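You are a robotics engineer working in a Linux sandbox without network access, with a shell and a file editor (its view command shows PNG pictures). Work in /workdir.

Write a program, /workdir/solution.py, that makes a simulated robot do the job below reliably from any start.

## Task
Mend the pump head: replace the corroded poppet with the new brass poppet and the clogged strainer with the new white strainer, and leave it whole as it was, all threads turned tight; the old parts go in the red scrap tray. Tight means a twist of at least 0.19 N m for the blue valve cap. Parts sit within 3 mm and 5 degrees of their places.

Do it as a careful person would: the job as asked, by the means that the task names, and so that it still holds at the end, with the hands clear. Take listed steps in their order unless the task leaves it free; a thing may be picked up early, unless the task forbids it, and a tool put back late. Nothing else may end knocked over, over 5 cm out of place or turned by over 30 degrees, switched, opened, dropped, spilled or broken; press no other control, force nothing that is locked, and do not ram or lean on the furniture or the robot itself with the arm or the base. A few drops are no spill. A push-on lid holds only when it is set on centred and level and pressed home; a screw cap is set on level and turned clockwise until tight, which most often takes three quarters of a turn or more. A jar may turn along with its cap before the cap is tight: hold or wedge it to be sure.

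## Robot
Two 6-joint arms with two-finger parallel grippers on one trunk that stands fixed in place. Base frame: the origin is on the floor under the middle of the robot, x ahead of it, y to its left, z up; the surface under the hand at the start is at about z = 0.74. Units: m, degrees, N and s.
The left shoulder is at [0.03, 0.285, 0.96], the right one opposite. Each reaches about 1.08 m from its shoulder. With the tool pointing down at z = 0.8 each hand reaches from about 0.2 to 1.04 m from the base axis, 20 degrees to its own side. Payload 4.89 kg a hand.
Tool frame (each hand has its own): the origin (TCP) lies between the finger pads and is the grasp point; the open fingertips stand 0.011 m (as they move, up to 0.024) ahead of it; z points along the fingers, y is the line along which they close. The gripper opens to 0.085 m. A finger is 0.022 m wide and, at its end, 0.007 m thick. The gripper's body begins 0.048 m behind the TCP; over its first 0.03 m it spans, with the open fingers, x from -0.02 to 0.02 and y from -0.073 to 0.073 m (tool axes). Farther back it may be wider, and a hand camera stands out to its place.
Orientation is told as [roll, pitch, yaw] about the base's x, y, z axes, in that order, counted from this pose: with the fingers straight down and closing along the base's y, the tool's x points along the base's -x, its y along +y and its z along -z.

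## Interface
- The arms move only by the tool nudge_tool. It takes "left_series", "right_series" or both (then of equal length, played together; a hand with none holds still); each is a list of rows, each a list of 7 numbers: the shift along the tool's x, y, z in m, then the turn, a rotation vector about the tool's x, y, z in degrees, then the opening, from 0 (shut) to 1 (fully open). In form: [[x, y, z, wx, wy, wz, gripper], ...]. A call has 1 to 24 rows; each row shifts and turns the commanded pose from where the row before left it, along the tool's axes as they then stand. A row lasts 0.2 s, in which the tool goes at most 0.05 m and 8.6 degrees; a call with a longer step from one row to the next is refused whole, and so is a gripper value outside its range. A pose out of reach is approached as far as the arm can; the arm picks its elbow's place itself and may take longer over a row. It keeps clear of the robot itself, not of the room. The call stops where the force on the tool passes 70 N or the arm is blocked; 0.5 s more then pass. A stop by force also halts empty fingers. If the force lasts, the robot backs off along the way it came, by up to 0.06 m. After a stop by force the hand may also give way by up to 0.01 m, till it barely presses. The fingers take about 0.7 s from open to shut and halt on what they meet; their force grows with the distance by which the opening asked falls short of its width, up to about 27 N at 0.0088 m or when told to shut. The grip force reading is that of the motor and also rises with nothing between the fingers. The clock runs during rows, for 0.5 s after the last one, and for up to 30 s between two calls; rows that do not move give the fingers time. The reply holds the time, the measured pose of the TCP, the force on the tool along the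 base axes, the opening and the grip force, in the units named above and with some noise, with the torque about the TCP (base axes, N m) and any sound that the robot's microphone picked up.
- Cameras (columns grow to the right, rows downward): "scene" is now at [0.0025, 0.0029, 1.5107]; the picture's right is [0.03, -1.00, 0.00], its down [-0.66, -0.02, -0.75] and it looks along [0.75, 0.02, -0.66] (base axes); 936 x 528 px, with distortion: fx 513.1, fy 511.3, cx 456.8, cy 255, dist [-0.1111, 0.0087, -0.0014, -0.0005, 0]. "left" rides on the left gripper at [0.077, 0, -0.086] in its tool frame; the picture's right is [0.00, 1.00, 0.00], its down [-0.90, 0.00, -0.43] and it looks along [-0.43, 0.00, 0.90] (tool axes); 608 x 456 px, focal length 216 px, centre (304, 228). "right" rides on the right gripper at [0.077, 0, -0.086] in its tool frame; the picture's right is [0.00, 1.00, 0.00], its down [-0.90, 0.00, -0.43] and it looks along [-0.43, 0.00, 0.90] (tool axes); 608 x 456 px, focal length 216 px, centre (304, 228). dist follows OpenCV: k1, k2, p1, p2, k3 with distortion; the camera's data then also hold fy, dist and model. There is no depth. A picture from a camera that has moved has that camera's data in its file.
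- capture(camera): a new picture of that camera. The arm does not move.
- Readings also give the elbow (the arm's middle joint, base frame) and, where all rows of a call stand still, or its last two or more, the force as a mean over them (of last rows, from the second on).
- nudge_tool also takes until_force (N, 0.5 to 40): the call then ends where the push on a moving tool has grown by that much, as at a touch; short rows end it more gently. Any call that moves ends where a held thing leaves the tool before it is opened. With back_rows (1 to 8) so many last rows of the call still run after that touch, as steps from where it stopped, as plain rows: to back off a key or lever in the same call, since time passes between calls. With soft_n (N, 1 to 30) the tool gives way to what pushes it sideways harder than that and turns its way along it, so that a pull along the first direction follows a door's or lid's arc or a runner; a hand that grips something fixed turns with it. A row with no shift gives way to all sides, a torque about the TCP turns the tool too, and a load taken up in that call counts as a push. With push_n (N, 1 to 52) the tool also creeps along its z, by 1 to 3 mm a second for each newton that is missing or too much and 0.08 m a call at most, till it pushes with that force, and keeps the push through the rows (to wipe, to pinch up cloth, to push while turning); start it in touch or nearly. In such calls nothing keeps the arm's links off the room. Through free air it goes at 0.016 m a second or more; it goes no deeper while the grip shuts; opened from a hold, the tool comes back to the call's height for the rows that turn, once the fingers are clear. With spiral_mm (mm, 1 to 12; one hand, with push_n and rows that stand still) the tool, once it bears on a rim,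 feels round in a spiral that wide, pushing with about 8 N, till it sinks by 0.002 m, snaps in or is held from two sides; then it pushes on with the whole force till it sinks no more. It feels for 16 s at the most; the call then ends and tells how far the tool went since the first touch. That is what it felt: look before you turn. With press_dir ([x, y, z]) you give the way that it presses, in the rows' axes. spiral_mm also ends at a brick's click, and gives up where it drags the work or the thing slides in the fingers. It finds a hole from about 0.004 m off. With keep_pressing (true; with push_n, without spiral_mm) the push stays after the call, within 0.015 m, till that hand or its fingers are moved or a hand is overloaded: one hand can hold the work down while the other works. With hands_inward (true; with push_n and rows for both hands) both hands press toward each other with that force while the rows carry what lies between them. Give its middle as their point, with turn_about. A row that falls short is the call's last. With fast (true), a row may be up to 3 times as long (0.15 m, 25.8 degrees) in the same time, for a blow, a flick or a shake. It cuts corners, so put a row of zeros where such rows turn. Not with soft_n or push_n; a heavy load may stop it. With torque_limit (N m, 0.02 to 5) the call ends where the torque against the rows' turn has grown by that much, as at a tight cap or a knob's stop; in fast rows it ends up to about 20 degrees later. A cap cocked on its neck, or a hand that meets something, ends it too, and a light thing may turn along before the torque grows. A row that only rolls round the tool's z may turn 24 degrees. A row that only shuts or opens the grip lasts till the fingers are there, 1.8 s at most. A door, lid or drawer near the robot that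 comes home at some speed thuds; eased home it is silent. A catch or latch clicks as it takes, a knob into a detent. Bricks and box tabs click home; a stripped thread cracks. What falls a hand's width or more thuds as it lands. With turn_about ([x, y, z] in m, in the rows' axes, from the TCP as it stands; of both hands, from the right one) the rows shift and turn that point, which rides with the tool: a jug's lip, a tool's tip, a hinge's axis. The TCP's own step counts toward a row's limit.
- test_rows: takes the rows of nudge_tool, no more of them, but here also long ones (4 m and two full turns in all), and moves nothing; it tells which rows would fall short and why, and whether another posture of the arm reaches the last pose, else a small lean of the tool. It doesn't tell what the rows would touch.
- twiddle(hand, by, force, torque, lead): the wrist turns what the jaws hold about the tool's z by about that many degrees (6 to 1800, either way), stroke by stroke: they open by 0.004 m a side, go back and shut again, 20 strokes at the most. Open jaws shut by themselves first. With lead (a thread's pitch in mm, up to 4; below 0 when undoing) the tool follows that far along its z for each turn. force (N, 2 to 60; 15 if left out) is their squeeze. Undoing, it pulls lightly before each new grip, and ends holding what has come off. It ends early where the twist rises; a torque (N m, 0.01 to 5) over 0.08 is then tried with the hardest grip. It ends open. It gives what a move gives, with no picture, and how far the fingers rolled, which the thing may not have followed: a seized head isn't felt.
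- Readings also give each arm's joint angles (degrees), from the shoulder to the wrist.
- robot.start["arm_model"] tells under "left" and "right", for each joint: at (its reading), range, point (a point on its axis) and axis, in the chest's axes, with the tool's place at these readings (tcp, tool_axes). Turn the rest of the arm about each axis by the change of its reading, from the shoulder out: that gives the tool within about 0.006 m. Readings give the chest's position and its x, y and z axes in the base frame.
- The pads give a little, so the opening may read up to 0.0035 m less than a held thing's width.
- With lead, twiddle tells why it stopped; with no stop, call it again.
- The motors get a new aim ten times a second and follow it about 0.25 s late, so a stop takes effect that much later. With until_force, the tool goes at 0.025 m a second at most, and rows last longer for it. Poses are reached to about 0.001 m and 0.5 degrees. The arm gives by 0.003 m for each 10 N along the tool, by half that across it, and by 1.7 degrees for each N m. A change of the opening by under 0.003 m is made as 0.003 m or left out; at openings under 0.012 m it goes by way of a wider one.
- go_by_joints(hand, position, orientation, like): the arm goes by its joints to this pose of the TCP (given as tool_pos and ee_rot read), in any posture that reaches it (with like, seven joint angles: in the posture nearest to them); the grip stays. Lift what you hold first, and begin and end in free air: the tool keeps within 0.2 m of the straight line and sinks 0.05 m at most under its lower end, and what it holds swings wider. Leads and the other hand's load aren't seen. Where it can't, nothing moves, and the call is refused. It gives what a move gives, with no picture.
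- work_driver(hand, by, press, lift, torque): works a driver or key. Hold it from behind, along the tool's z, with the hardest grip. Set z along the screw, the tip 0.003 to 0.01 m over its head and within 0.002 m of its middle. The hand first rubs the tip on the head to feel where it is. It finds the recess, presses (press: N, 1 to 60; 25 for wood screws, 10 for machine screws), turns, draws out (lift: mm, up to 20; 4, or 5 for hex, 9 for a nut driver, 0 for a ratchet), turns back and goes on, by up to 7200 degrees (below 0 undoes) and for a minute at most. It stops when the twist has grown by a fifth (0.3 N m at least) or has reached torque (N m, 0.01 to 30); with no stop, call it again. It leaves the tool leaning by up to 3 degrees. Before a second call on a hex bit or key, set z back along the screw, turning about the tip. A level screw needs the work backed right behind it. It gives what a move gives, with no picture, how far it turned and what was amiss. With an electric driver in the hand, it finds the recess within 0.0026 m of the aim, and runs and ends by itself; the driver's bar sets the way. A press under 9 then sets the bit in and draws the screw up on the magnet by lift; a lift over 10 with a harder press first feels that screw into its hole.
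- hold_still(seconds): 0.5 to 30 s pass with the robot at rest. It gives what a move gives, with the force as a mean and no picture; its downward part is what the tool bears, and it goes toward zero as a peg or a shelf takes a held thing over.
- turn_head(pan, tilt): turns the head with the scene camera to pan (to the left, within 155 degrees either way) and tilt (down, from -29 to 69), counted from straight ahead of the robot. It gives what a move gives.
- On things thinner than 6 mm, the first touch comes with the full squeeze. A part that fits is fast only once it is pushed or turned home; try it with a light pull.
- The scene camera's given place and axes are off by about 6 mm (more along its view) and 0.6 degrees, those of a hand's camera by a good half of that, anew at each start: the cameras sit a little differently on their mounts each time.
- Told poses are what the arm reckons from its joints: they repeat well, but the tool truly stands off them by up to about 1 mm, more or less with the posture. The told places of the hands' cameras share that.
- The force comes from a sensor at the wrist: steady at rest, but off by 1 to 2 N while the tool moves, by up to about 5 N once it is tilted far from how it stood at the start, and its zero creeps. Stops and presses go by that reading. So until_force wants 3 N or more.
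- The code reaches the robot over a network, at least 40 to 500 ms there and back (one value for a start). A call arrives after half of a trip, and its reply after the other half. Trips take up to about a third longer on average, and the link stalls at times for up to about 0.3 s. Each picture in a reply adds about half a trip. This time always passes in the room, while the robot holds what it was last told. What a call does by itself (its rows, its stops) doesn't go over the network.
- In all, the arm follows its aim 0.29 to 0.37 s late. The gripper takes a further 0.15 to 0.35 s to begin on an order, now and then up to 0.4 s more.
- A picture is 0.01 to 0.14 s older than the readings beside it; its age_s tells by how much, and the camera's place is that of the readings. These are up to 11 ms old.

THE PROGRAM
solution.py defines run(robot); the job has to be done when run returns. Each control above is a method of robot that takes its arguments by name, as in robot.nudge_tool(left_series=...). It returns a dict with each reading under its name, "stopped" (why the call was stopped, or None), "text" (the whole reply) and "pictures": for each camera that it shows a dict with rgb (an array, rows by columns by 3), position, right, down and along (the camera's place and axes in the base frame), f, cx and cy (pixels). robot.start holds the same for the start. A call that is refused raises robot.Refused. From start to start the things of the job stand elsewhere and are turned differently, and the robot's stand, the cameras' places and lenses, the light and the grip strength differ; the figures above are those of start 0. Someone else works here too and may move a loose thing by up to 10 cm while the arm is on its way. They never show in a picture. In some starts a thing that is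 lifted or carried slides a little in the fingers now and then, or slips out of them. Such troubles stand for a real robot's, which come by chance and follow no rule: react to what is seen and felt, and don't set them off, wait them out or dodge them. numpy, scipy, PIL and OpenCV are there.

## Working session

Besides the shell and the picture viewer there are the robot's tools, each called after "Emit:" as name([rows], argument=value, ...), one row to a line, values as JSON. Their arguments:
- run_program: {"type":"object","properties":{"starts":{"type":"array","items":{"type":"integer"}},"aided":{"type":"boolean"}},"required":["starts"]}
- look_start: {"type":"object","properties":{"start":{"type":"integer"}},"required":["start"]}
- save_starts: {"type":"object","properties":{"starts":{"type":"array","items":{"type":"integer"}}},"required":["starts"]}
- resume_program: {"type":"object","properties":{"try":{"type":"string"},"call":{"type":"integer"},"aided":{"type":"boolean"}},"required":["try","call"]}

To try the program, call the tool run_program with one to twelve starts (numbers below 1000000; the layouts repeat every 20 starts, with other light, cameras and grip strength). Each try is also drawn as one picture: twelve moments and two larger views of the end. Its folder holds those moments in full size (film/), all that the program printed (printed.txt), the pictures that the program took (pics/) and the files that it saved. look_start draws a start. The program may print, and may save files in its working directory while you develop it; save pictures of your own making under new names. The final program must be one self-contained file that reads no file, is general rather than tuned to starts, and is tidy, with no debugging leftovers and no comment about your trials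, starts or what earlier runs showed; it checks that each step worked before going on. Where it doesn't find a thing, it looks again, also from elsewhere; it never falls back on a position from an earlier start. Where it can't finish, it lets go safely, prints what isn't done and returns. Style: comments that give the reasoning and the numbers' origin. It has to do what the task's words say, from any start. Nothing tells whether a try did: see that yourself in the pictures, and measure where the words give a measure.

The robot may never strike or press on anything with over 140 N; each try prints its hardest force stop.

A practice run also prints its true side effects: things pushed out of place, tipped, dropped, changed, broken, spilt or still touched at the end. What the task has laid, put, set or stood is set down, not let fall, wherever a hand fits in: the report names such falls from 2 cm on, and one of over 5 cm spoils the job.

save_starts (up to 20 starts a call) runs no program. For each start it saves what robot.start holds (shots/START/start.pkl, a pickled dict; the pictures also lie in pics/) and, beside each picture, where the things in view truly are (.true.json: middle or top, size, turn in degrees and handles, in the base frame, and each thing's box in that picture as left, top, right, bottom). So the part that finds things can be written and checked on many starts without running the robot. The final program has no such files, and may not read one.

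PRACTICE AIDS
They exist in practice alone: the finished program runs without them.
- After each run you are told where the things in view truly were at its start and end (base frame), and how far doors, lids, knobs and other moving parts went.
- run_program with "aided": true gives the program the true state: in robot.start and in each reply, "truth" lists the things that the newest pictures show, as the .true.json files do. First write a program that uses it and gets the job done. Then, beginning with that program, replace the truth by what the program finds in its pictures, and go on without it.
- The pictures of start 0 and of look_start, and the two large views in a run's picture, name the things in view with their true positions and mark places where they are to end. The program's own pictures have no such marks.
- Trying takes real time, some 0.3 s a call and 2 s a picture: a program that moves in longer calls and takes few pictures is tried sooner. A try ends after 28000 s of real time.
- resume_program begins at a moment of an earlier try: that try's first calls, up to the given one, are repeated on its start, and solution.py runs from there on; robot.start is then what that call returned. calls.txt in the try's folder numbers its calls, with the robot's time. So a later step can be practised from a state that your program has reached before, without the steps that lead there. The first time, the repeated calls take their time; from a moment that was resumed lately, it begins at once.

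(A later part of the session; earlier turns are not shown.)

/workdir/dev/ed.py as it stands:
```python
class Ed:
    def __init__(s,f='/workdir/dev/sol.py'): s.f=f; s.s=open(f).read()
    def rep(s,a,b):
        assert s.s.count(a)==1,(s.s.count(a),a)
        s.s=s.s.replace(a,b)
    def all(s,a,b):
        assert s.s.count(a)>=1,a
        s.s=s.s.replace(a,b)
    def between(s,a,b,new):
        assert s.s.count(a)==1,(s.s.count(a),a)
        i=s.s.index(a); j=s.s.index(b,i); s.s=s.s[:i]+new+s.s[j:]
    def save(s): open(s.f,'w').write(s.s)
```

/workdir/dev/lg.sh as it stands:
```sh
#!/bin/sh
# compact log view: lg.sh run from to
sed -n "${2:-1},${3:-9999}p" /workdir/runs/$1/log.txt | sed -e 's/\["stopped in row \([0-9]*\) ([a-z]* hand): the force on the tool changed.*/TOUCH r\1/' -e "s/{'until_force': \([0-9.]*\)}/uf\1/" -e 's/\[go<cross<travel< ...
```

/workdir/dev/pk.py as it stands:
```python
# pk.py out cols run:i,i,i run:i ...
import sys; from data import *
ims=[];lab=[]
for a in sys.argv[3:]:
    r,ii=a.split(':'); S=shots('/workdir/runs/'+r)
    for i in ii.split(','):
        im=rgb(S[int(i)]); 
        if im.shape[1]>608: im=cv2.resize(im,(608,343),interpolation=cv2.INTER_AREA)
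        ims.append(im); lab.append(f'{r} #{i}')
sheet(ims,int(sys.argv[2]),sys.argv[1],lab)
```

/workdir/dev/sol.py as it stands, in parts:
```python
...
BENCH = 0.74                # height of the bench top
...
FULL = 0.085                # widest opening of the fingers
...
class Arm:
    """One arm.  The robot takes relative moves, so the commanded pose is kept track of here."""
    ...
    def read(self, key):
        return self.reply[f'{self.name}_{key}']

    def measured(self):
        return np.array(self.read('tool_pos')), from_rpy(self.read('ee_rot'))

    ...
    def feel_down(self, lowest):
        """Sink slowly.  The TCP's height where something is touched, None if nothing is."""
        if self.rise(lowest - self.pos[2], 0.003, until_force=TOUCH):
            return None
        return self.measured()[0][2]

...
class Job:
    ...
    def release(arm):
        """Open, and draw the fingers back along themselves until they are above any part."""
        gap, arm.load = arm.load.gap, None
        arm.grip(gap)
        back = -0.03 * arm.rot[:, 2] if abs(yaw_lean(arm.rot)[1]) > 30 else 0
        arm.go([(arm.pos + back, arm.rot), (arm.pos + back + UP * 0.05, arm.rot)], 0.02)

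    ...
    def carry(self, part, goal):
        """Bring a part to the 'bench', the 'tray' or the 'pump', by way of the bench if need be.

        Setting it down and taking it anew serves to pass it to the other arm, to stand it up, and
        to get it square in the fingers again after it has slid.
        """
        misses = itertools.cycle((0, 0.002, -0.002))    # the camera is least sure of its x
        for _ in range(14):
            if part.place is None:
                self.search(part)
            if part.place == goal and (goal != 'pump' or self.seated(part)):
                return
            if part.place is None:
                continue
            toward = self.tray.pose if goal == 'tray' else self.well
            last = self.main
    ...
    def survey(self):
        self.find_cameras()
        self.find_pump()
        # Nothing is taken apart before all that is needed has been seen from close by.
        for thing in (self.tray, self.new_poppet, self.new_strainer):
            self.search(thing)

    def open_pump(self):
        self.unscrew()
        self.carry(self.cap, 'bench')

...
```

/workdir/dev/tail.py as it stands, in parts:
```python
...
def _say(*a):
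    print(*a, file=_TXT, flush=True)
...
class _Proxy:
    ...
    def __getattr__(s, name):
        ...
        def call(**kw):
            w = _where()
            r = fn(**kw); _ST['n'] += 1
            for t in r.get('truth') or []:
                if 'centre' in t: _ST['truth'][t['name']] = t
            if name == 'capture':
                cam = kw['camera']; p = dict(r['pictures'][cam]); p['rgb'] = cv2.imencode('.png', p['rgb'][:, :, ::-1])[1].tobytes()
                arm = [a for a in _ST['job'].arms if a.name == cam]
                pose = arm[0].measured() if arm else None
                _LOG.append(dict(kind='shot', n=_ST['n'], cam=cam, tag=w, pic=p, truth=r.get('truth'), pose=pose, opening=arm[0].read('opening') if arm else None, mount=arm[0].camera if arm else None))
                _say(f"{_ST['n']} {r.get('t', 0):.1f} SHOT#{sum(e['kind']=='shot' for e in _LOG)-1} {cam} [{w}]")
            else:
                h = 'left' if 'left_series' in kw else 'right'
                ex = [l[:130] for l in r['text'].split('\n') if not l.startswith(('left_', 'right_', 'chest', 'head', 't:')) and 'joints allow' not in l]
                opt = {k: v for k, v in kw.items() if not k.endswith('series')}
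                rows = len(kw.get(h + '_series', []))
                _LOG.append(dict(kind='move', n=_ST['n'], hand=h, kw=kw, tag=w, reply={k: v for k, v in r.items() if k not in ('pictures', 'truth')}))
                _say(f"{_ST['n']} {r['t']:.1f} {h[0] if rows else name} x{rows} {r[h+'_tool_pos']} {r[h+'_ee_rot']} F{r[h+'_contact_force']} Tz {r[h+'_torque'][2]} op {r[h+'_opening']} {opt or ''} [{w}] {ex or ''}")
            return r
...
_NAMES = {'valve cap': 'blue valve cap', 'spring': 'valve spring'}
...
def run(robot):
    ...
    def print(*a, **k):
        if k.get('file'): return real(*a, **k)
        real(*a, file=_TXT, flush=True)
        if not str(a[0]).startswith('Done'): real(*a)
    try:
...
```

```bash
cd /workdir/runs; for s in 4 11 18; do echo == $s; for n in $(grep -n "slipped" 015_start$s/log.txt | cut -d: -f1 | head -2); do W=330 ../dev/lg.sh 015_start$s $((n-7)) $((n+7)); echo; done; done
```

```text
== 4
207 0.0 SHOT#31 right [take_from_bench<carry<close_pump]
     find valve cap 1.01 [ 0.6896 -0.051   0.74    0.      0.    ] err [-0.4 -1. ] tilt 0 cpu 0.2
208 435.1 r x2 [0.6904, -0.0513, 0.8212] [0.3, 0.1, 0.0] F[0.2, -0.4, 0.4] Tz 0.04 op 0.0815  [go<take_from_bench<carry<close_pump] 
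209 436.1 r x2 [0.6897, -0.0511, 0.8211] [0.3, 0.1, 0.0] F[0.3, -0.1, 0.2] Tz 0.02 op 0.0815  [go<settle<take_from_bench<carry<close_pump] 
210 438.8 r x7 [0.69, -0.0507, 0.7766] [0.3, 0.1, 0.0] F[0.0, -0.3, 0.7] Tz 0.02 op 0.0815 uf6 [go<take_from_bench<carry<close_pump] 
211 440.3 r x1 [0.6898, -0.0509, 0.7755] [0.3, 0.1, 0.0] F[0.3, -0.3, 0.4] Tz 0.02 op 0.0568  [grip<close_on<take_from_bench<carry<close_pump] 
212 442.4 r x6 [0.6889, -0.0512, 0.836] [0.3, 0.1, 0.0] F[0.0, -0.2, -0.2] Tz 0.0 op 0.0485  [go<rise<take_from_bench<carry<close_pump] ['stopped in row 6 (right hand): the held thing left the tool; the commanded pose is now the measured one']
The valve cap slipped out of the fingers.
213 446.0 hold_still x0 [0.6889, -0.0512, 0.8359] [0.3, 0.1, 0.0] F[-0.1, -0.3, 0.2] Tz 0.01 op 0.0485 {'seconds': 3} [note_slip<carry<close_pump] 
214 447.5 r x4 [0.6886, -0.0513, 0.8665] [0.3, 0.1, 0.0] F[-0.3, 0.1, -0.3] Tz 0.0 op 0.0485  [go<rise<note_slip<carry<close_pump] 
215 449.0 r x4 [0.6893, -0.0515, 0.9409] [-0.2, 0.2, 0.0] F[0.0, -0.4, 0.0] Tz 0.01 op 0.0851  [T<view_over<search] 
216 0.0 SHOT#32 right [view_over<search<carry]
     find valve cap 0.51 [0.6844 0.0129 0.74   0.     0.    ] err [-1.6 -0.1] tilt 90 cpu 0.1
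     find valve cap 0.82 [  0.6865   0.018    0.74   -90.9533  90.    ] err [0.5 5. ] tilt 90 cpu 0.3
217 453.4 r x15 [0.6865, 0.0134, 0.8333] [-0.3, -26.0, 89.0] F[0.2, -0.4, 0.7] Tz 0.09 op 0.0812  [T<take_from_bench<carry] 

     find valve cap 0.69 [ 0.6878 -0.0515  0.74    0.      0.    ] err [-3.2 -0.5] tilt 180 cpu 0.2
     find valve cap 0.50 [   0.687    -0.0507    0.74   -171.12     90.    ] err [-4.   0.3] tilt 180 cpu 0.4
303 612.1 r x2 [0.6876, -0.052, 0.8214] [-0.1, 0.1, -0.1] F[-0.6, -0.3, 0.4] Tz 0.03 op 0.0825  [go<take_from_bench<carry<close_pump] 
304 614.8 r x7 [0.6879, -0.0515, 0.7762] [-0.1, 0.1, -0.1] F[-0.6, -0.2, 1.2] Tz 0.03 op 0.0825 uf6 [go<take_from_bench<carry<close_pump] 
305 616.2 r x1 [0.6878, -0.0525, 0.7762] [-0.1, 0.1, -0.2] F[-0.4, -0.2, 1.2] Tz 0.03 op 0.0568  [grip<close_on<take_from_bench<carry<close_pump] 
306 618.1 r x6 [0.6873, -0.0519, 0.8362] [-0.1, 0.1, -0.1] F[0.2, -0.3, -0.4] Tz 0.04 op 0.0568  [go<rise<take_from_bench<carry<close_pump] 
307 619.4 r x11 [0.7526, -0.0518, 0.9133] [0.0, 0.1, -0.1] F[0.4, -0.1, 0.6] Tz 0.03 op 0.0485  [T<insert<carry] ['stopped in row 4 (right hand): the held thing left the tool; the commanded pose is now the measured one']
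The valve cap slipped out of the fingers.
308 623.0 hold_still x0 [0.753, -0.052, 0.9132] [-0.1, 0.1, -0.1] F[0.1, -0.4, 0.0] Tz 0.02 op 0.0485 {'seconds': 3} [note_slip<carry<close_pump] 
309 624.5 r x4 [0.7527, -0.0524, 0.9432] [-0.1, 0.1, -0.1] F[0.2, 0.1, 0.1] Tz 0.03 op 0.0485  [go<rise<note_slip<carry<close_pump] 
310 626.4 r x6 [0.7528, -0.0522, 0.9393] [-0.2, 0.2, -29.9] F[0.1, -0.3, 0.8] Tz 0.02 op 0.0851  [T<view_over<search] 
311 0.0 SHOT#50 right [view_over<search<carry]
     find valve cap 0.91 [ 0.7431 -0.007   0.74    0.      0.    ] err [3.1 0. ] tilt 180 cpu 0.2
     find valve cap 0.64 [  0.7473  -0.0062   0.74   -91.4592  90.    ] err [7.3 0.8] tilt 180 cpu 0.5
312 629.4 r x6 [0.7433, -0.0069, 0.8355] [0.0, 0.1, 0.0] F[0.1, -0.1, 0.3] Tz 0.01 op 0.0825  [T<take_from_bench<carry] 

== 11
132 0.0 SHOT#24 left [take_from_bench<carry]
     find brass poppet 0.90 [0.7972 0.231  0.74   0.     0.    ] err [1.2 0. ] tilt 0 cpu 0.3
133 305.6 l x2 [0.7967, 0.2315, 0.825] [0.2, -0.2, -0.3] F[0.6, 0.2, 0.7] Tz 0.01 op 0.036  [go<take_from_bench<carry] 
134 308.5 l x7 [0.7971, 0.2313, 0.7798] [0.2, -0.2, -0.3] F[0.6, 0.2, 0.8] Tz 0.0 op 0.036 uf6 [go<take_from_bench<carry] 
135 310.2 l x1 [0.7971, 0.2313, 0.7798] [0.2, -0.2, -0.3] F[0.6, 0.2, 0.8] Tz 0.0 op 0.0116  [grip<close_on<take_from_bench<carry] 
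136 312.4 l x6 [0.7969, 0.2313, 0.8397] [0.2, -0.2, -0.3] F[0.3, 0.4, -0.6] Tz -0.02 op 0.0116  [go<rise<take_from_bench<carry] 
137 314.5 l x8 [0.7344, 0.1372, 0.8399] [0.3, -0.3, -0.3] F[0.0, 0.4, 0.7] Tz -0.01 op 0.0  [T<set_down<carry] ['stopped in row 6 (left hand): the held thing left the tool; the commanded pose is now the measured one']
The brass poppet slipped out of the fingers.
138 318.3 hold_still x0 [0.4987, -0.4197, 0.9985] [0.2, -0.3, 0.0] F[-0.4, 0.1, 0.1] Tz -0.02 op 0.0355 {'seconds': 3} [note_slip<carry] 
139 320.0 l x4 [0.7341, 0.137, 0.8694] [0.2, -0.2, -0.3] F[-0.1, -0.3, 0.1] Tz -0.02 op 0.0  [go<rise<note_slip<carry] 
140 321.7 l x4 [0.734, 0.137, 0.9402] [0.1, -0.1, 0.0] F[0.1, 0.6, 0.1] Tz -0.02 op 0.0848  [T<view_over<search] 
141 0.0 SHOT#25 left [view_over<search<carry]
     find brass poppet 0.23 [0.7835 0.1629 0.74   0.     0.    ] err [-4.5  7.9] tilt 101 cpu 0.3
     find brass poppet 0.54 [  0.7908   0.1539   0.74   -45.72   100.    ] err [ 2.8 -1.1] tilt 101 cpu 0.8
142 325.9 l x8 [0.7947, 0.1498, 0.825] [0.1, 0.2, -45.8] F[0.3, 0.1, 1.1] Tz 0.0 op 0.036  [T<take_from_bench<carry] 

161 372.6 r x2 [0.6873, 0.1272, 0.8139] [0.2, -26.3, -18.7] F[0.1, 0.0, -0.9] Tz 0.02 op 0.0355  [go<take_from_bench<carry] 
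162 373.9 r x2 [0.6869, 0.1264, 0.8133] [0.2, -26.3, -18.7] F[0.1, 0.0, -0.8] Tz 0.01 op 0.0355  [go<settle<take_from_bench<carry] 
163 375.2 r x2 [0.687, 0.1265, 0.8121] [0.2, -26.3, -18.7] F[0.2, -0.4, -1.1] Tz 0.04 op 0.0355  [go<settle<take_from_bench<carry] 
164 378.1 r x7 [0.6873, 0.1265, 0.767] [0.2, -26.3, -18.7] F[-0.1, -0.6, -0.7] Tz 0.05 op 0.0355 uf6 [go<take_from_bench<carry] 
165 379.9 r x1 [0.6873, 0.1266, 0.7671] [0.2, -26.3, -18.7] F[-0.1, -0.5, -0.6] Tz 0.06 op 0.0121  [grip<close_on<take_from_bench<carry] 
166 382.0 r x6 [0.6871, 0.1265, 0.8265] [0.2, -26.2, -18.7] F[0.4, 0.1, -1.8] Tz 0.0 op 0.0121  [go<rise<take_from_bench<carry] 
167 386.9 r x17 [0.701, -0.2192, 0.8304] [2.5, 74.1, -58.0] F[-4.5, -0.8, 0.1] Tz -0.67 op 0.0  [T<set_down<carry] ['stopped in row 17 (right hand): the held thing left the tool; the commanded pose is now the measured one']
The brass poppet slipped out of the fingers.
168 390.7 hold_still x0 [0.701, -0.219, 0.8304] [2.3, 74.1, -58.0] F[-4.2, -0.6, 0.4] Tz -0.63 op 0.0 {'seconds': 3} [note_slip<carry] 
169 392.4 r x4 [0.7008, -0.2188, 0.861] [2.3, 74.1, -58.1] F[-4.0, -0.7, -0.6] Tz -0.62 op 0.0  [go<rise<note_slip<carry] 
170 397.0 r x18 [0.7008, -0.2187, 0.9407] [0.0, -0.1, 30.1] F[0.1, 0.2, -0.3] Tz -0.02 op 0.0852  [T<view_over<search] 
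171 0.0 SHOT#30 right [view_over<search<carry]
     find brass poppet 0.27 [ 0.6898 -0.1724  0.74    0.      0.    ] err [ 2.8 -9.4] tilt 101 cpu 0.2
     find brass poppet 0.66 [  0.6871  -0.161    0.74    96.7667 100.    ] err [0.1 2. ] tilt 101 cpu 0.7
172 402.9 r x18 [0.685, -0.1452, 0.8278] [0.2, -26.1, -83.1] F[0.3, 0.0, -0.3] Tz 0.02 op 0.0364  [T<take_from_bench<carry] 

== 18
     find brass poppet 0.89 [0.7697 0.131  0.74   0.     0.    ] err [ 0.7 -0. ] tilt 0 cpu 0.2
173 376.5 r x2 [0.7688, 0.1303, 0.8259] [0.0, -0.2, 0.2] F[-0.3, -0.3, 0.5] Tz 0.0 op 0.036  [go<take_from_bench<carry] 
174 377.7 r x2 [0.7701, 0.131, 0.8246] [0.0, -0.1, 0.2] F[0.0, -0.1, 0.1] Tz -0.02 op 0.036  [go<settle<take_from_bench<carry] 
175 380.5 r x7 [0.7699, 0.131, 0.7797] [0.0, -0.2, 0.2] F[-0.2, -0.3, 0.2] Tz 0.02 op 0.036 uf6 [go<take_from_bench<carry] 
176 382.1 r x1 [0.7699, 0.131, 0.7798] [0.0, -0.2, 0.2] F[-0.3, -0.9, 0.0] Tz 0.02 op 0.0119  [grip<close_on<take_from_bench<carry] 
177 384.1 r x6 [0.7703, 0.1313, 0.8398] [0.0, -0.2, 0.2] F[0.0, -0.1, -1.1] Tz -0.02 op 0.0119  [go<rise<take_from_bench<carry] 
178 385.8 r x11 [0.8019, 0.0495, 0.8781] [0.1, -0.2, 0.2] F[0.2, -0.6, -0.1] Tz 0.0 op 0.0  [T<insert<carry] ['stopped in row 5 (right hand): the held thing left the tool; the commanded pose is now the measured one']
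The brass poppet slipped out of the fingers.
179 389.4 hold_still x0 [0.8019, 0.0497, 0.878] [0.0, -0.1, 0.2] F[0.2, -0.4, -0.2] Tz 0.0 op 0.0 {'seconds': 3} [note_slip<carry] 
180 391.0 r x4 [0.802, 0.0498, 0.9082] [0.0, -0.2, 0.2] F[-0.3, -0.4, -0.5] Tz -0.03 op 0.0  [go<rise<note_slip<carry] 
181 396.7 r x24 [0.5001, -0.4196, 1.0001] [0.1, -0.2, 0.2] F[0.0, 0.0, -0.9] Tz -0.01 op 0.0  [go<cross<park<travel<view_over] 
182 401.8 l x21 [0.8, 0.0484, 0.939] [0.0, 0.0, 29.8] F[-0.5, -0.1, -0.1] Tz 0.01 op 0.0847  [T<view_over<search] 
183 0.0 SHOT#32 left [view_over<search<carry]
     find brass poppet 0.76 [0.7826 0.0999 0.74   0.     0.    ] err [ 0.6 -0.1] tilt 0 cpu 0.2
     find brass poppet 0.35 [  0.7827   0.0993   0.74    63.8141 100.    ] err [ 0.7 -0.7] tilt 0 cpu 0.5
```

```bash
cd /workdir/runs; n=$(grep -n "slipped" 015_start4/log.txt | cut -d: -f1 | head -1); W=175 ../dev/lg.sh 015_start4 $((n+5)) $((n+112)) | grep -v "settle"; cd ../dev; python pk.py /tmp/a.png 3 015_start4:32,33,34,35,36,50
```

```text
     find valve cap 0.51 [0.6844 0.0129 0.74   0.     0.    ] err [-1.6 -0.1] tilt 90 cpu 0.1
     find valve cap 0.82 [  0.6865   0.018    0.74   -90.9533  90.    ] err [0.5 5. ] tilt 90 cpu 0.3
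217 453.4 r x15 [0.6865, 0.0134, 0.8333] [-0.3, -26.0, 89.0] F[0.2, -0.4, 0.7] Tz 0.09 op 0.0812  [T<take_from_bench<carry] 
218 0.0 SHOT#33 right [take_from_bench<carry<close_pump]
     find valve cap 0.38 [0.685  0.0186 0.74   0.     0.    ] err [-1.   5.6] tilt 90 cpu 0.1
     find valve cap 1.00 [  0.6863   0.0187   0.74   -92.2765  90.    ] err [0.3 5.7] tilt 90 cpu 0.4
219 455.3 r x2 [0.6866, 0.0134, 0.819] [-0.3, -26.0, 89.0] F[0.2, -0.2, 1.0] Tz 0.08 op 0.0812  [go<take_from_bench<carry<close_pump] 
221 459.1 r x7 [0.6863, 0.0136, 0.7731] [-0.3, -26.0, 89.0] F[0.0, -0.1, 1.1] Tz 0.05 op 0.0812 uf6 [go<take_from_bench<carry<close_pump] 
222 460.6 r x1 [0.6865, 0.0135, 0.7733] [0.3, -26.1, 88.7] F[0.1, -0.3, 1.4] Tz 0.07 op 0.0578  [grip<close_on<take_from_bench<carry<close_pump] 
223 462.3 r x5 [0.6859, 0.0134, 0.8331] [0.3, -26.1, 88.7] F[0.0, 0.2, -1.3] Tz 0.05 op 0.0578  [go<rise<take_from_bench<carry<close_pump] 
224 469.4 r x24 [0.693, -0.072, 0.8297] [0.0, 60.3, -54.0] F[-0.2, 0.7, -0.7] Tz 0.11 op 0.0578  [T<set_down<carry] 
225 470.5 r x2 [0.6928, -0.0747, 0.83] [0.0, 64.1, -59.9] F[-0.3, 1.1, -0.7] Tz 0.11 op 0.0578  [T<set_down<carry] 
226 0.0 SHOT#34 right [set_down<carry<close_pump]
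227 473.7 r x5 [0.6929, -0.0756, 0.7977] [0.0, 64.1, -59.9] F[-0.3, 0.7, -0.7] Tz 0.1 op 0.0578 uf4.0 [go<set_down<carry<close_pump] 
228 477.1 r x15 [0.6928, -0.0754, 0.7633] [-0.1, 64.1, -60.0] F[-0.1, 0.6, -0.3] Tz 0.07 op 0.0578 uf4.0 [go<rise<feel_down<set_down<carry] TOUCH r14
229 478.6 r x1 [0.6928, -0.0754, 0.7634] [0.0, 64.1, -59.9] F[-0.4, 0.2, -0.1] Tz 0.06 op 0.0815  [grip<release<set_down<carry<close_pump] 
230 480.4 r x6 [0.7068, -0.0991, 0.8267] [0.0, 64.1, -59.9] F[0.0, 0.4, -0.6] Tz 0.11 op 0.0815  [go<release<set_down<carry<close_pump] 
231 0.0 SHOT#35 right [set_down<carry<close_pump]
     find valve cap 0.12 [ 0.5902 -0.1095  0.74    0.      0.    ] err [-99.8 -38.5] tilt 180 cpu 0.2
     find valve cap 0.26 [   0.68     -0.0512    0.74   -144.5821   90.    ] err [-10.   19.8] tilt 180 cpu 0.3
232 485.4 r x17 [0.6901, -0.0706, 0.9405] [0.1, 0.1, 29.9] F[-0.1, -0.8, 0.2] Tz 0.01 op 0.0851  [T<view_over<search] 
233 0.0 SHOT#36 right [view_over<search<carry]
     find valve cap 0.68 [ 0.6928 -0.0699  0.74    0.      0.    ] err [2.8 1.1] tilt 180 cpu 0.2
     find valve cap 0.51 [  0.6881  -0.0746   0.74   -80.3888  90.    ] err [-1.9 -3.6] tilt 180 cpu 0.4
234 488.4 r x6 [0.693, -0.0702, 0.8368] [0.1, -0.3, -0.2] F[0.2, -0.7, 0.7] Tz 0.04 op 0.0825  [T<take_from_bench<carry] 
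235 0.0 SHOT#37 right [take_from_bench<carry<close_pump]
     find valve cap 0.69 [ 0.6877 -0.0719  0.74    0.      0.    ] err [-2.3 -0.9] tilt 180 cpu 0.2
     find valve cap 0.45 [  0.687   -0.0736   0.74   171.3555  90.    ] err [-3.  -2.6] tilt 180 cpu 0.5
236 490.6 r x2 [0.688, -0.0716, 0.8213] [0.1, -0.2, -0.1] F[0.0, -0.9, 0.4] Tz 0.01 op 0.0825  [go<take_from_bench<carry<close_pump] 
237 493.3 r x7 [0.688, -0.0721, 0.7764] [0.1, -0.3, -0.1] F[-0.1, -0.4, 0.7] Tz 0.06 op 0.0825 uf6 [go<take_from_bench<carry<close_pump] 
238 494.6 r x1 [0.688, -0.0721, 0.7764] [0.1, -0.2, -0.1] F[-0.2, -0.6, 0.9] Tz 0.06 op 0.0581  [grip<close_on<take_from_bench<carry<close_pump] 
239 496.5 r x6 [0.6879, -0.0722, 0.8366] [-0.2, 0.1, -0.1] F[-0.1, -0.4, -0.9] Tz 0.01 op 0.0581  [go<rise<take_from_bench<carry<close_pump] 
240 499.4 r x11 [0.841, -0.0515, 0.9593] [-0.2, 0.1, -0.1] F[-0.5, -0.6, -0.4] Tz 0.04 op 0.0581  [T<insert<carry] 
241 502.3 r x24 [0.841, -0.0514, 0.9353] [-0.1, 0.1, -0.1] F[-0.3, -0.8, 0.8] Tz 0.02 op 0.0581 uf4.0 [go<rise<feel_down<insert<carry] TOUCH r11
242 504.2 r x6 [0.8407, -0.0516, 0.9571] [-0.2, 0.1, -0.1] F[0.0, -0.3, -0.3] Tz 0.02 op 0.0581 uf12 [go<rise<lift_out<insert<carry] 
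243 507.4 r x11 [0.6902, -0.0522, 0.8358] [-0.2, 0.1, -0.1] F[0.2, 0.1, 0.0] Tz 0.03 op 0.0581  [T<set_down<carry] 
244 0.0 SHOT#38 right [set_down<carry<close_pump]
245 509.8 r x5 [0.6905, -0.0519, 0.8041] [-0.2, 0.1, -0.1] F[-0.1, -0.2, 0.6] Tz 0.03 op 0.0581 uf4.0 [go<set_down<carry<close_pump] 
246 512.7 r x15 [0.691, -0.0514, 0.7766] [-0.1, 0.1, -0.1] F[-0.4, -0.4, 1.0] Tz 0.01 op 0.0581 uf4.0 [go<rise<feel_down<set_down<carry] TOUCH r12
247 514.0 r x1 [0.691, -0.0514, 0.7766] [-0.1, 0.1, -0.1] F[-0.5, -0.5, 1.0] Tz 0.02 op 0.0818  [grip<release<set_down<carry<close_pump] 
248 515.7 r x5 [0.6908, -0.0517, 0.827] [-0.1, 0.0, -0.1] F[0.1, -0.1, 0.2] Tz 0.03 op 0.0818  [go<release<set_down<carry<close_pump] 
249 0.0 SHOT#39 right [set_down<carry<close_pump]
     find valve cap 0.66 [ 0.6907 -0.0515  0.74    0.      0.    ] err [-2.3 -1.5] tilt 180 cpu 0.1
     find valve cap 0.48 [   0.6895   -0.0537    0.74   -182.92     90.    ] err [-3.5 -3.7] tilt 180 cpu 0.4
250 517.8 r x2 [0.6903, -0.0517, 0.8363] [-0.1, 0.1, -0.1] F[-0.1, -0.4, 0.1] Tz 0.01 op 0.0818  [T<take_from_bench<carry] 
251 0.0 SHOT#40 right [take_from_bench<carry<close_pump]
     find valve cap 0.74 [ 0.6899 -0.0515  0.74    0.      0.    ] err [-3.1 -1.5] tilt 180 cpu 0.2
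     find valve cap 0.50 [ 0.6836 -0.0536  0.74   -3.7533 90.    ] err [-9.4 -3.6] tilt 180 cpu 0.4
252 519.7 r x2 [0.6895, -0.0525, 0.8206] [-0.1, 0.1, -0.1] F[-0.3, -0.3, 0.9] Tz 0.02 op 0.0818  [go<take_from_bench<carry<close_pump] 
254 523.5 r x7 [0.6901, -0.0507, 0.7759] [-0.1, 0.0, -0.1] F[-0.7, -0.6, 0.5] Tz 0.02 op 0.0818 uf6 [go<take_from_bench<carry<close_pump] 
255 524.9 r x1 [0.6901, -0.0508, 0.7761] [0.4, 0.0, 0.4] F[-0.5, -0.3, 1.2] Tz 0.04 op 0.0581  [grip<close_on<take_from_bench<carry<close_pump] 
256 526.8 r x6 [0.6891, -0.0508, 0.8364] [0.4, 0.0, 0.4] F[0.0, -0.8, -0.6] Tz 0.02 op 0.0581  [go<rise<take_from_bench<carry<close_pump] 
257 529.8 r x11 [0.8421, -0.0512, 0.9595] [0.4, -0.1, 0.4] F[-0.3, -0.3, -0.3] Tz 0.02 op 0.0581  [T<insert<carry] 
258 532.6 r x24 [0.8423, -0.0511, 0.9351] [0.4, -0.1, 0.4] F[-0.5, 0.0, 1.5] Tz 0.04 op 0.0581 uf4.0 [go<rise<feel_down<insert<carry] TOUCH r11
259 534.5 r x6 [0.8418, -0.0509, 0.9571] [0.4, -0.1, 0.4] F[-0.5, -0.1, -0.8] Tz 0.02 op 0.0581 uf12 [go<rise<lift_out<insert<carry] 
260 537.8 r x11 [0.6899, -0.0507, 0.8356] [-0.3, 0.0, -0.1] F[0.0, 0.2, 0.2] Tz 0.01 op 0.0581  [T<set_down<carry] 
261 0.0 SHOT#41 right [set_down<carry<close_pump]
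262 540.2 r x5 [0.6899, -0.0516, 0.8042] [-0.3, 0.0, -0.2] F[-0.3, -0.3, 0.4] Tz 0.03 op 0.0581 uf4.0 [go<set_down<carry<close_pump] 
263 543.1 r x15 [0.6904, -0.0513, 0.7764] [-0.3, -0.1, -0.1] F[-0.2, -0.2, 1.3] Tz 0.04 op 0.0581 uf4.0 [go<rise<feel_down<set_down<carry] TOUCH r12
264 544.6 r x1 [0.6904, -0.0513, 0.7764] [-0.3, -0.1, -0.2] F[-0.2, -0.1, 0.9] Tz 0.04 op 0.0818  [grip<release<set_down<carry<close_pump] 
265 546.3 r x5 [0.6901, -0.0516, 0.8269] [-0.3, -0.1, -0.2] F[0.0, -0.4, 0.4] Tz 0.03 op 0.0818  [go<release<set_down<carry<close_pump] 
266 0.0 SHOT#42 right [set_down<carry<close_pump]
     find valve cap 0.67 [ 0.691  -0.0513  0.74    0.      0.    ] err [-3.  -1.3] tilt 180 cpu 0.2
     find valve cap 0.49 [   0.6903   -0.049     0.74   -176.368    90.    ] err [-3.7  1. ] tilt 180 cpu 0.5
267 548.6 r x2 [0.6908, -0.0521, 0.836] [0.2, -0.1, -0.2] F[-0.2, -0.3, 0.3] Tz 0.03 op 0.0818  [T<take_from_bench<carry] 
268 0.0 SHOT#43 right [take_from_bench<carry<close_pump]
     find valve cap 0.71 [ 0.6911 -0.0516  0.74    0.      0.    ] err [-2.9 -1.6] tilt 180 cpu 0.2
     find valve cap 0.47 [ 0.6842 -0.0531  0.74   14.7494 90.    ] err [-9.8 -3.1] tilt 180 cpu 0.3
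269 550.5 r x2 [0.6909, -0.0519, 0.8211] [0.2, -0.1, -0.2] F[-0.5, -0.1, 0.7] Tz 0.03 op 0.0818  [go<take_from_bench<carry<close_pump] 
270 553.2 r x7 [0.6911, -0.0517, 0.7766] [0.2, -0.1, -0.2] F[-0.1, 0.1, 0.9] Tz 0.02 op 0.0818 uf6 [go<take_from_bench<carry<close_pump] 
271 554.7 r x1 [0.6911, -0.0517, 0.7768] [0.2, -0.1, -0.2] F[0.1, -0.3, 1.4] Tz 0.02 op 0.0581  [grip<close_on<take_from_bench<carry<close_pump] 
272 556.6 r x6 [0.6907, -0.0519, 0.8356] [0.2, -0.1, -0.2] F[-0.1, -0.5, -0.5] Tz 0.03 op 0.0581  [go<rise<take_from_bench<carry<close_pump] 
273 559.5 r x11 [0.8379, -0.0527, 0.9603] [0.1, 0.0, -0.2] F[0.0, -0.2, -0.1] Tz 0.02 op 0.0578  [T<insert<carry] 
275 563.6 r x24 [0.8379, -0.0516, 0.9357] [0.2, 0.0, -0.2] F[-0.3, -0.2, 1.4] Tz 0.04 op 0.0578 uf4.0 [go<rise<feel_down<insert<carry] TOUCH r11
276 565.5 r x6 [0.8381, -0.0514, 0.9578] [0.1, 0.0, -0.2] F[-0.4, -0.1, -0.3] Tz 0.02 op 0.0578 uf12 [go<rise<lift_out<insert<carry] 
277 568.8 r x11 [0.6903, -0.052, 0.8371] [0.1, 0.0, -0.2] F[-0.1, -0.5, -0.1] Tz 0.03 op 0.0578  [T<set_down<carry] 
278 0.0 SHOT#44 right [set_down<carry<close_pump]
279 571.2 r x5 [0.6902, -0.0519, 0.8055] [0.1, 0.0, -0.2] F[-0.1, -0.5, 0.3] Tz 0.02 op 0.0578 uf4.0 [go<set_down<carry<close_pump] 
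280 574.2 r x15 [0.6905, -0.0514, 0.7768] [0.2, 0.0, -0.2] F[0.0, -0.3, 0.9] Tz 0.03 op 0.0578 uf4.0 [go<rise<feel_down<set_down<carry] TOUCH r12
281 575.5 r x1 [0.6905, -0.0514, 0.7769] [0.2, 0.0, -0.2] F[0.1, 0.0, 1.1] Tz 0.03 op 0.0815  [grip<release<set_down<carry<close_pump] 
282 577.2 r x5 [0.6898, -0.0518, 0.8274] [-0.3, -0.1, -0.1] F[0.0, -0.4, 0.3] Tz 0.01 op 0.0815  [go<release<set_down<carry<close_pump] 
283 0.0 SHOT#45 right [set_down<carry<close_pump]
     find valve cap 0.65 [ 0.6907 -0.0515  0.74    0.      0.    ] err [-2.3 -1.5] tilt 180 cpu 0.2
     find valve cap 0.50 [   0.6896   -0.055     0.74   -178.1533   90.    ] err [-3.4 -5. ] tilt 180 cpu 0.4
284 579.5 r x2 [0.6897, -0.0517, 0.8364] [-0.3, -0.1, 0.4] F[0.1, -0.3, 0.1] Tz 0.03 op 0.0815  [T<take_from_bench<carry] 
285 0.0 SHOT#46 right [take_from_bench<carry<close_pump]
     find valve cap 0.67 [ 0.6911 -0.0512  0.74    0.      0.    ] err [-1.9 -1.2] tilt 180 cpu 0.2
     find valve cap 0.51 [ 0.6838 -0.054   0.74   -1.1245 90.    ] err [-9.2 -4. ] tilt 180 cpu 0.5
286 581.6 r x2 [0.6909, -0.0511, 0.8208] [-0.3, -0.1, 0.3] F[-0.3, -0.4, 0.7] Tz 0.04 op 0.0815  [go<take_from_bench<carry<close_pump] 
287 584.3 r x7 [0.691, -0.0512, 0.7767] [-0.3, -0.1, 0.3] F[0.2, -0.5, 0.8] Tz 0.05 op 0.0815 uf6 [go<take_from_bench<carry<close_pump] 
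288 585.6 r x1 [0.691, -0.0511, 0.7768] [-0.3, -0.1, 0.3] F[0.1, -0.3, 1.3] Tz 0.03 op 0.0578  [grip<close_on<take_from_bench<carry<close_pump] 
289 587.5 r x6 [0.6905, -0.0513, 0.8363] [-0.3, -0.1, 0.3] F[-0.4, -0.1, -0.8] Tz 0.02 op 0.0571  [go<rise<take_from_bench<carry<close_pump] 
290 590.4 r x11 [0.8396, -0.0496, 0.9605] [-0.2, -0.1, 0.3] F[-0.6, -0.5, 0.0] Tz 0.03 op 0.0571  [T<insert<carry] 
292 594.1 r x24 [0.8403, -0.0515, 0.9375] [-0.2, -0.1, 0.3] F[-0.2, -0.9, 1.2] Tz 0.03 op 0.0571 uf4.0 [go<rise<feel_down<insert<carry] TOUCH r10
293 596.0 r x6 [0.8401, -0.0514, 0.9578] [-0.3, -0.1, 0.3] F[-0.3, -0.3, -0.4] Tz 0.0 op 0.0571 uf12 [go<rise<lift_out<insert<carry] 
294 599.4 r x11 [0.689, -0.052, 0.8371] [-0.1, 0.1, -0.1] F[0.2, -0.1, 0.4] Tz 0.04 op 0.0571  [T<set_down<carry] 
295 0.0 SHOT#47 right [set_down<carry<close_pump]
296 601.8 r x5 [0.6893, -0.0518, 0.8053] [-0.1, 0.1, -0.1] F[-0.3, -0.3, 0.3] Tz 0.04 op 0.0571 uf4.0 [go<set_down<carry<close_pump] 
297 604.7 r x15 [0.6893, -0.0516, 0.7787] [-0.1, 0.1, -0.1] F[-0.4, -0.1, 1.6] Tz 0.03 op 0.0571 uf4.0 [go<rise<feel_down<set_down<carry] TOUCH r12
298 606.0 r x1 [0.6893, -0.0516, 0.7787] [-0.1, 0.1, -0.1] F[-0.2, -0.1, 0.8] Tz 0.03 op 0.0825  [grip<release<set_down<carry<close_pump] 
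299 607.6 r x5 [0.6892, -0.0515, 0.8287] [-0.1, 0.1, -0.1] F[0.0, -0.5, -0.1] Tz 0.03 op 0.0825  [go<release<set_down<carry<close_pump] 
300 0.0 SHOT#48 right [set_down<carry<close_pump]
     find valve cap 0.69 [ 0.6879 -0.0517  0.74    0.      0.    ] err [-3.1 -0.7] tilt 180 cpu 0.2
     find valve cap 0.46 [   0.6872   -0.052     0.74   -192.2195   90.    ] err [-3.8 -1. ] tilt 180 cpu 0.5
```

View /tmp/a.png

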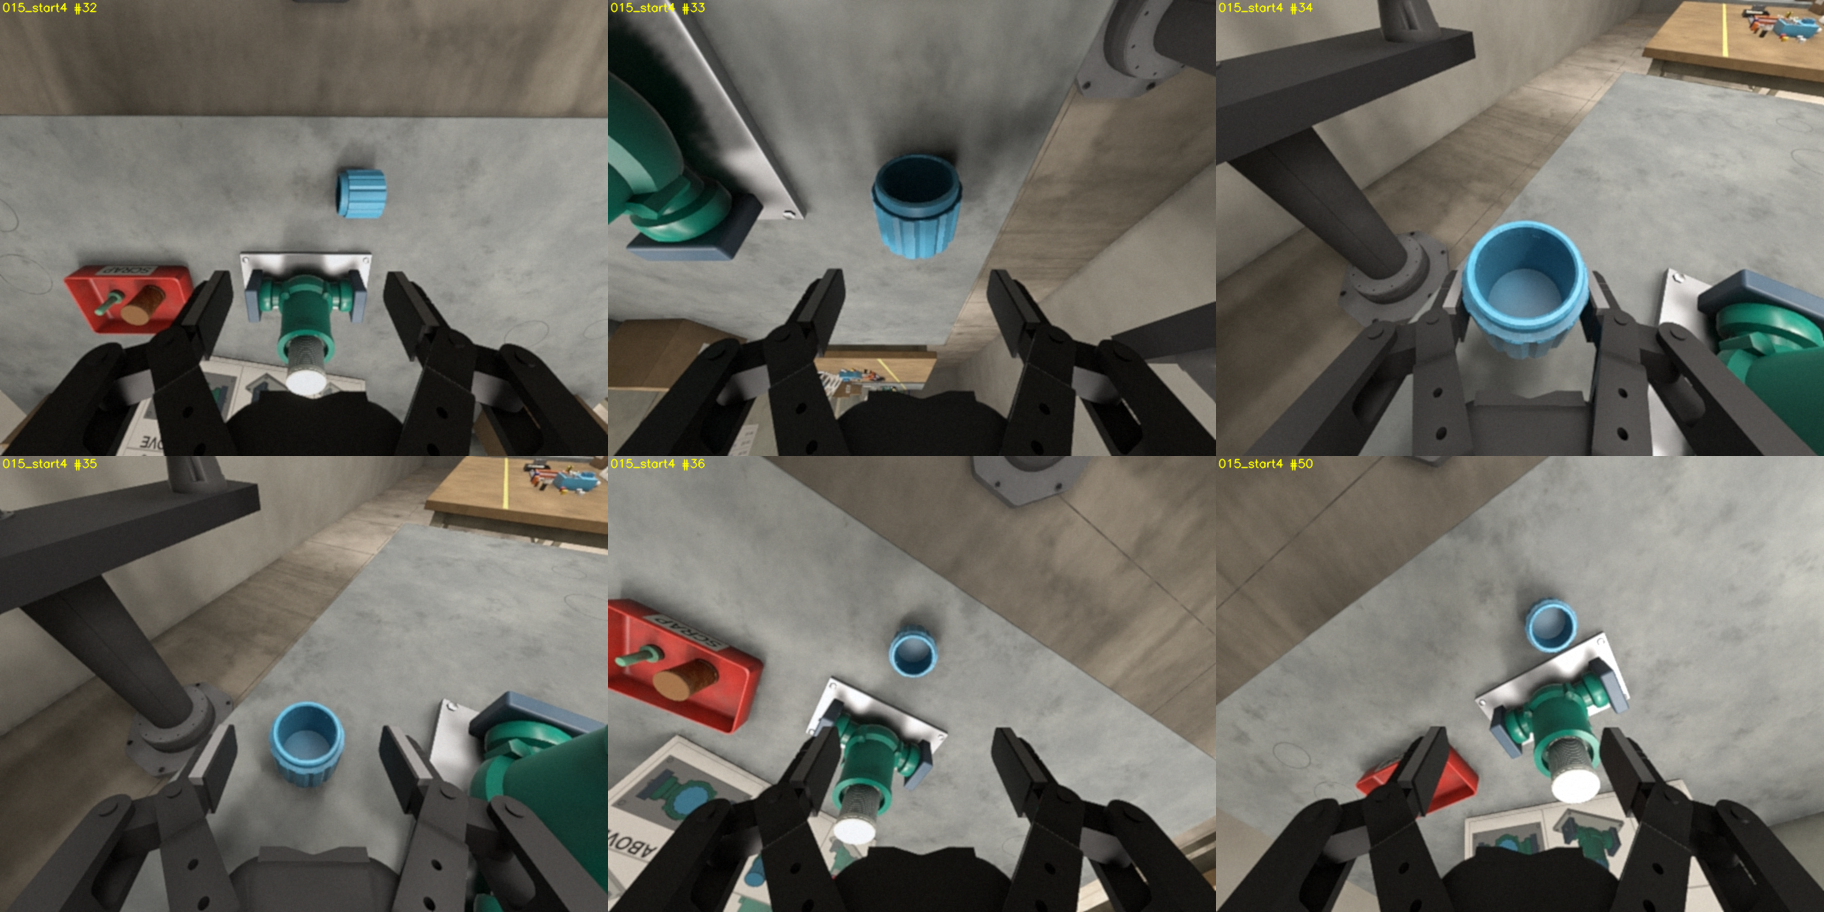

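```bash
cd /workdir/dev; cat > inj.py <<'E'

# ---- test harness: drop the load at random moments
BUDGET = dict(globals().get('_BUDGET', {}))
_send = Arm.send; _close = Job.close_on; _I = dict(rng=None, left=None, used={})
def _inj_close(self, part, arm, *a, **k):
    ok = _close(self, part, arm, *a, **k)
    if _I['rng'] is None:
        _I['rng'] = np.random.default_rng(int(self.robot.start['pictures']['scene']['rgb'].sum()) + globals().get('_SEED', 0))
    _I['left'] = None
    if ok and _I['used'].get(part.name, 0) < BUDGET.get(part.name, 0) and _I['rng'].random() < globals().get('_P', 0.8):
        _I['left'] = _I['rng'].uniform(0.02, 0.32)
    return ok
def _inj_send(self, rows, **options):
    if self.load and _I['left'] is not None and 'push_n' not in options:
        d = np.cumsum([np.linalg.norm(r[:3]) + 0.002 * np.linalg.norm(r[3:]) for r in rows])
        if d[-1] > _I['left'] and options.get('until_force', 9) > 4:
            k = int(np.argmax(d > _I['left'])); _I['left'] = None
            _I['used'][self.load.name] = _I['used'].get(self.load.name, 0) + 1
            wide = min(1, (self.read('opening') + 0.014) / FULL)
            series = [[*map(float, row), self.gap / FULL if i < k - 1 else wide] for i, row in enumerate(rows[:k + 2])]
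            _say('INJECT', self.load.name, 'row', k)
            self.robot.nudge_tool(**{f'{self.name}_series': series})
            self.robot.nudge_tool(**{f'{self.name}_series': [[0, 0, 0, 0, 0, 0, wide]] * 2})
            self.pos, self.rot = self.measured()
            self.reply = self.robot.nudge_tool(**{f'{self.name}_series': [[0, 0, 0, 0, 0, 0, self.gap / FULL]]})
            self.pos, self.rot = self.measured()
            raise Slipped
        _I['left'] -= d[-1]
    return _send(self, rows, **options)
Job.close_on = _inj_close; Arm.send = _inj_send
_slip = Job.note_slip
def _inj_slip(self, part, *a, **k):
    arm = next(arm for arm in self.arms if arm.load); at = arm.pos - self.well
    _slip(self, part, *a, **k)
    _ST['watch'] = (part.name, at)
Job.note_slip = _inj_slip
E
python - <<'E'
from ed import *
e=Ed('/workdir/dev/tail.py')
e.rep("            if name == 'capture':\n","""            if name == 'capture':
                wt = _ST.get('watch')
                for t in (r.get('truth') or []) if wt else []:
                    if t['name'] == _NAMES.get(wt[0], wt[0]) and 'centre' in t:
                        _say('FELL', wt[0], 'from', np.round(wt[1], 3), 'to', np.round(np.array(t['centre']) - _ST['job'].well * [1, 1, 0] - [0, 0, BENCH], 3), 'tilt', t['tilt']); _ST['watch'] = None
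""")
e.rep("if not str(a[0]).startswith('Done'): real(*a)","if not str(a[0]).startswith('Done') and not ('slipped' in str(a[0]) and '_I' in globals()): real(*a)")
e.save()
E
cat > b1.py <<'E'
_BUDGET={'white strainer':2,'spring':2,'clogged strainer':1,'corroded poppet':1,'brass poppet':1}
def _experiment(robot):
    job=Job(robot); job.survey()
    def tryit(part,goal):
        try: job.carry(part,goal)
        except Stuck as s:
            print('STUCK',s)
            for arm in job.arms:
                if arm.load: arm.feel_down(BENCH+0.02); job.release(arm)
    job.open_pump()
    tryit(job.old_strainer,'tray'); tryit(job.spring,'bench'); tryit(job.old_poppet,'tray'); tryit(job.new_poppet,'pump'); tryit(job.spring,'pump'); tryit(job.new_strainer,'pump')
E
sed -i 's/for _ in range(14):/for _ in range(8):/' sol.py; cat sol.py tail.py b1.py inj.py > ../solution.py; sed -i 's/for _ in range(8):/for _ in range(14):/' sol.py; grep -n "range(14)" sol.py
```

```text
965:        for _ in range(14):
```

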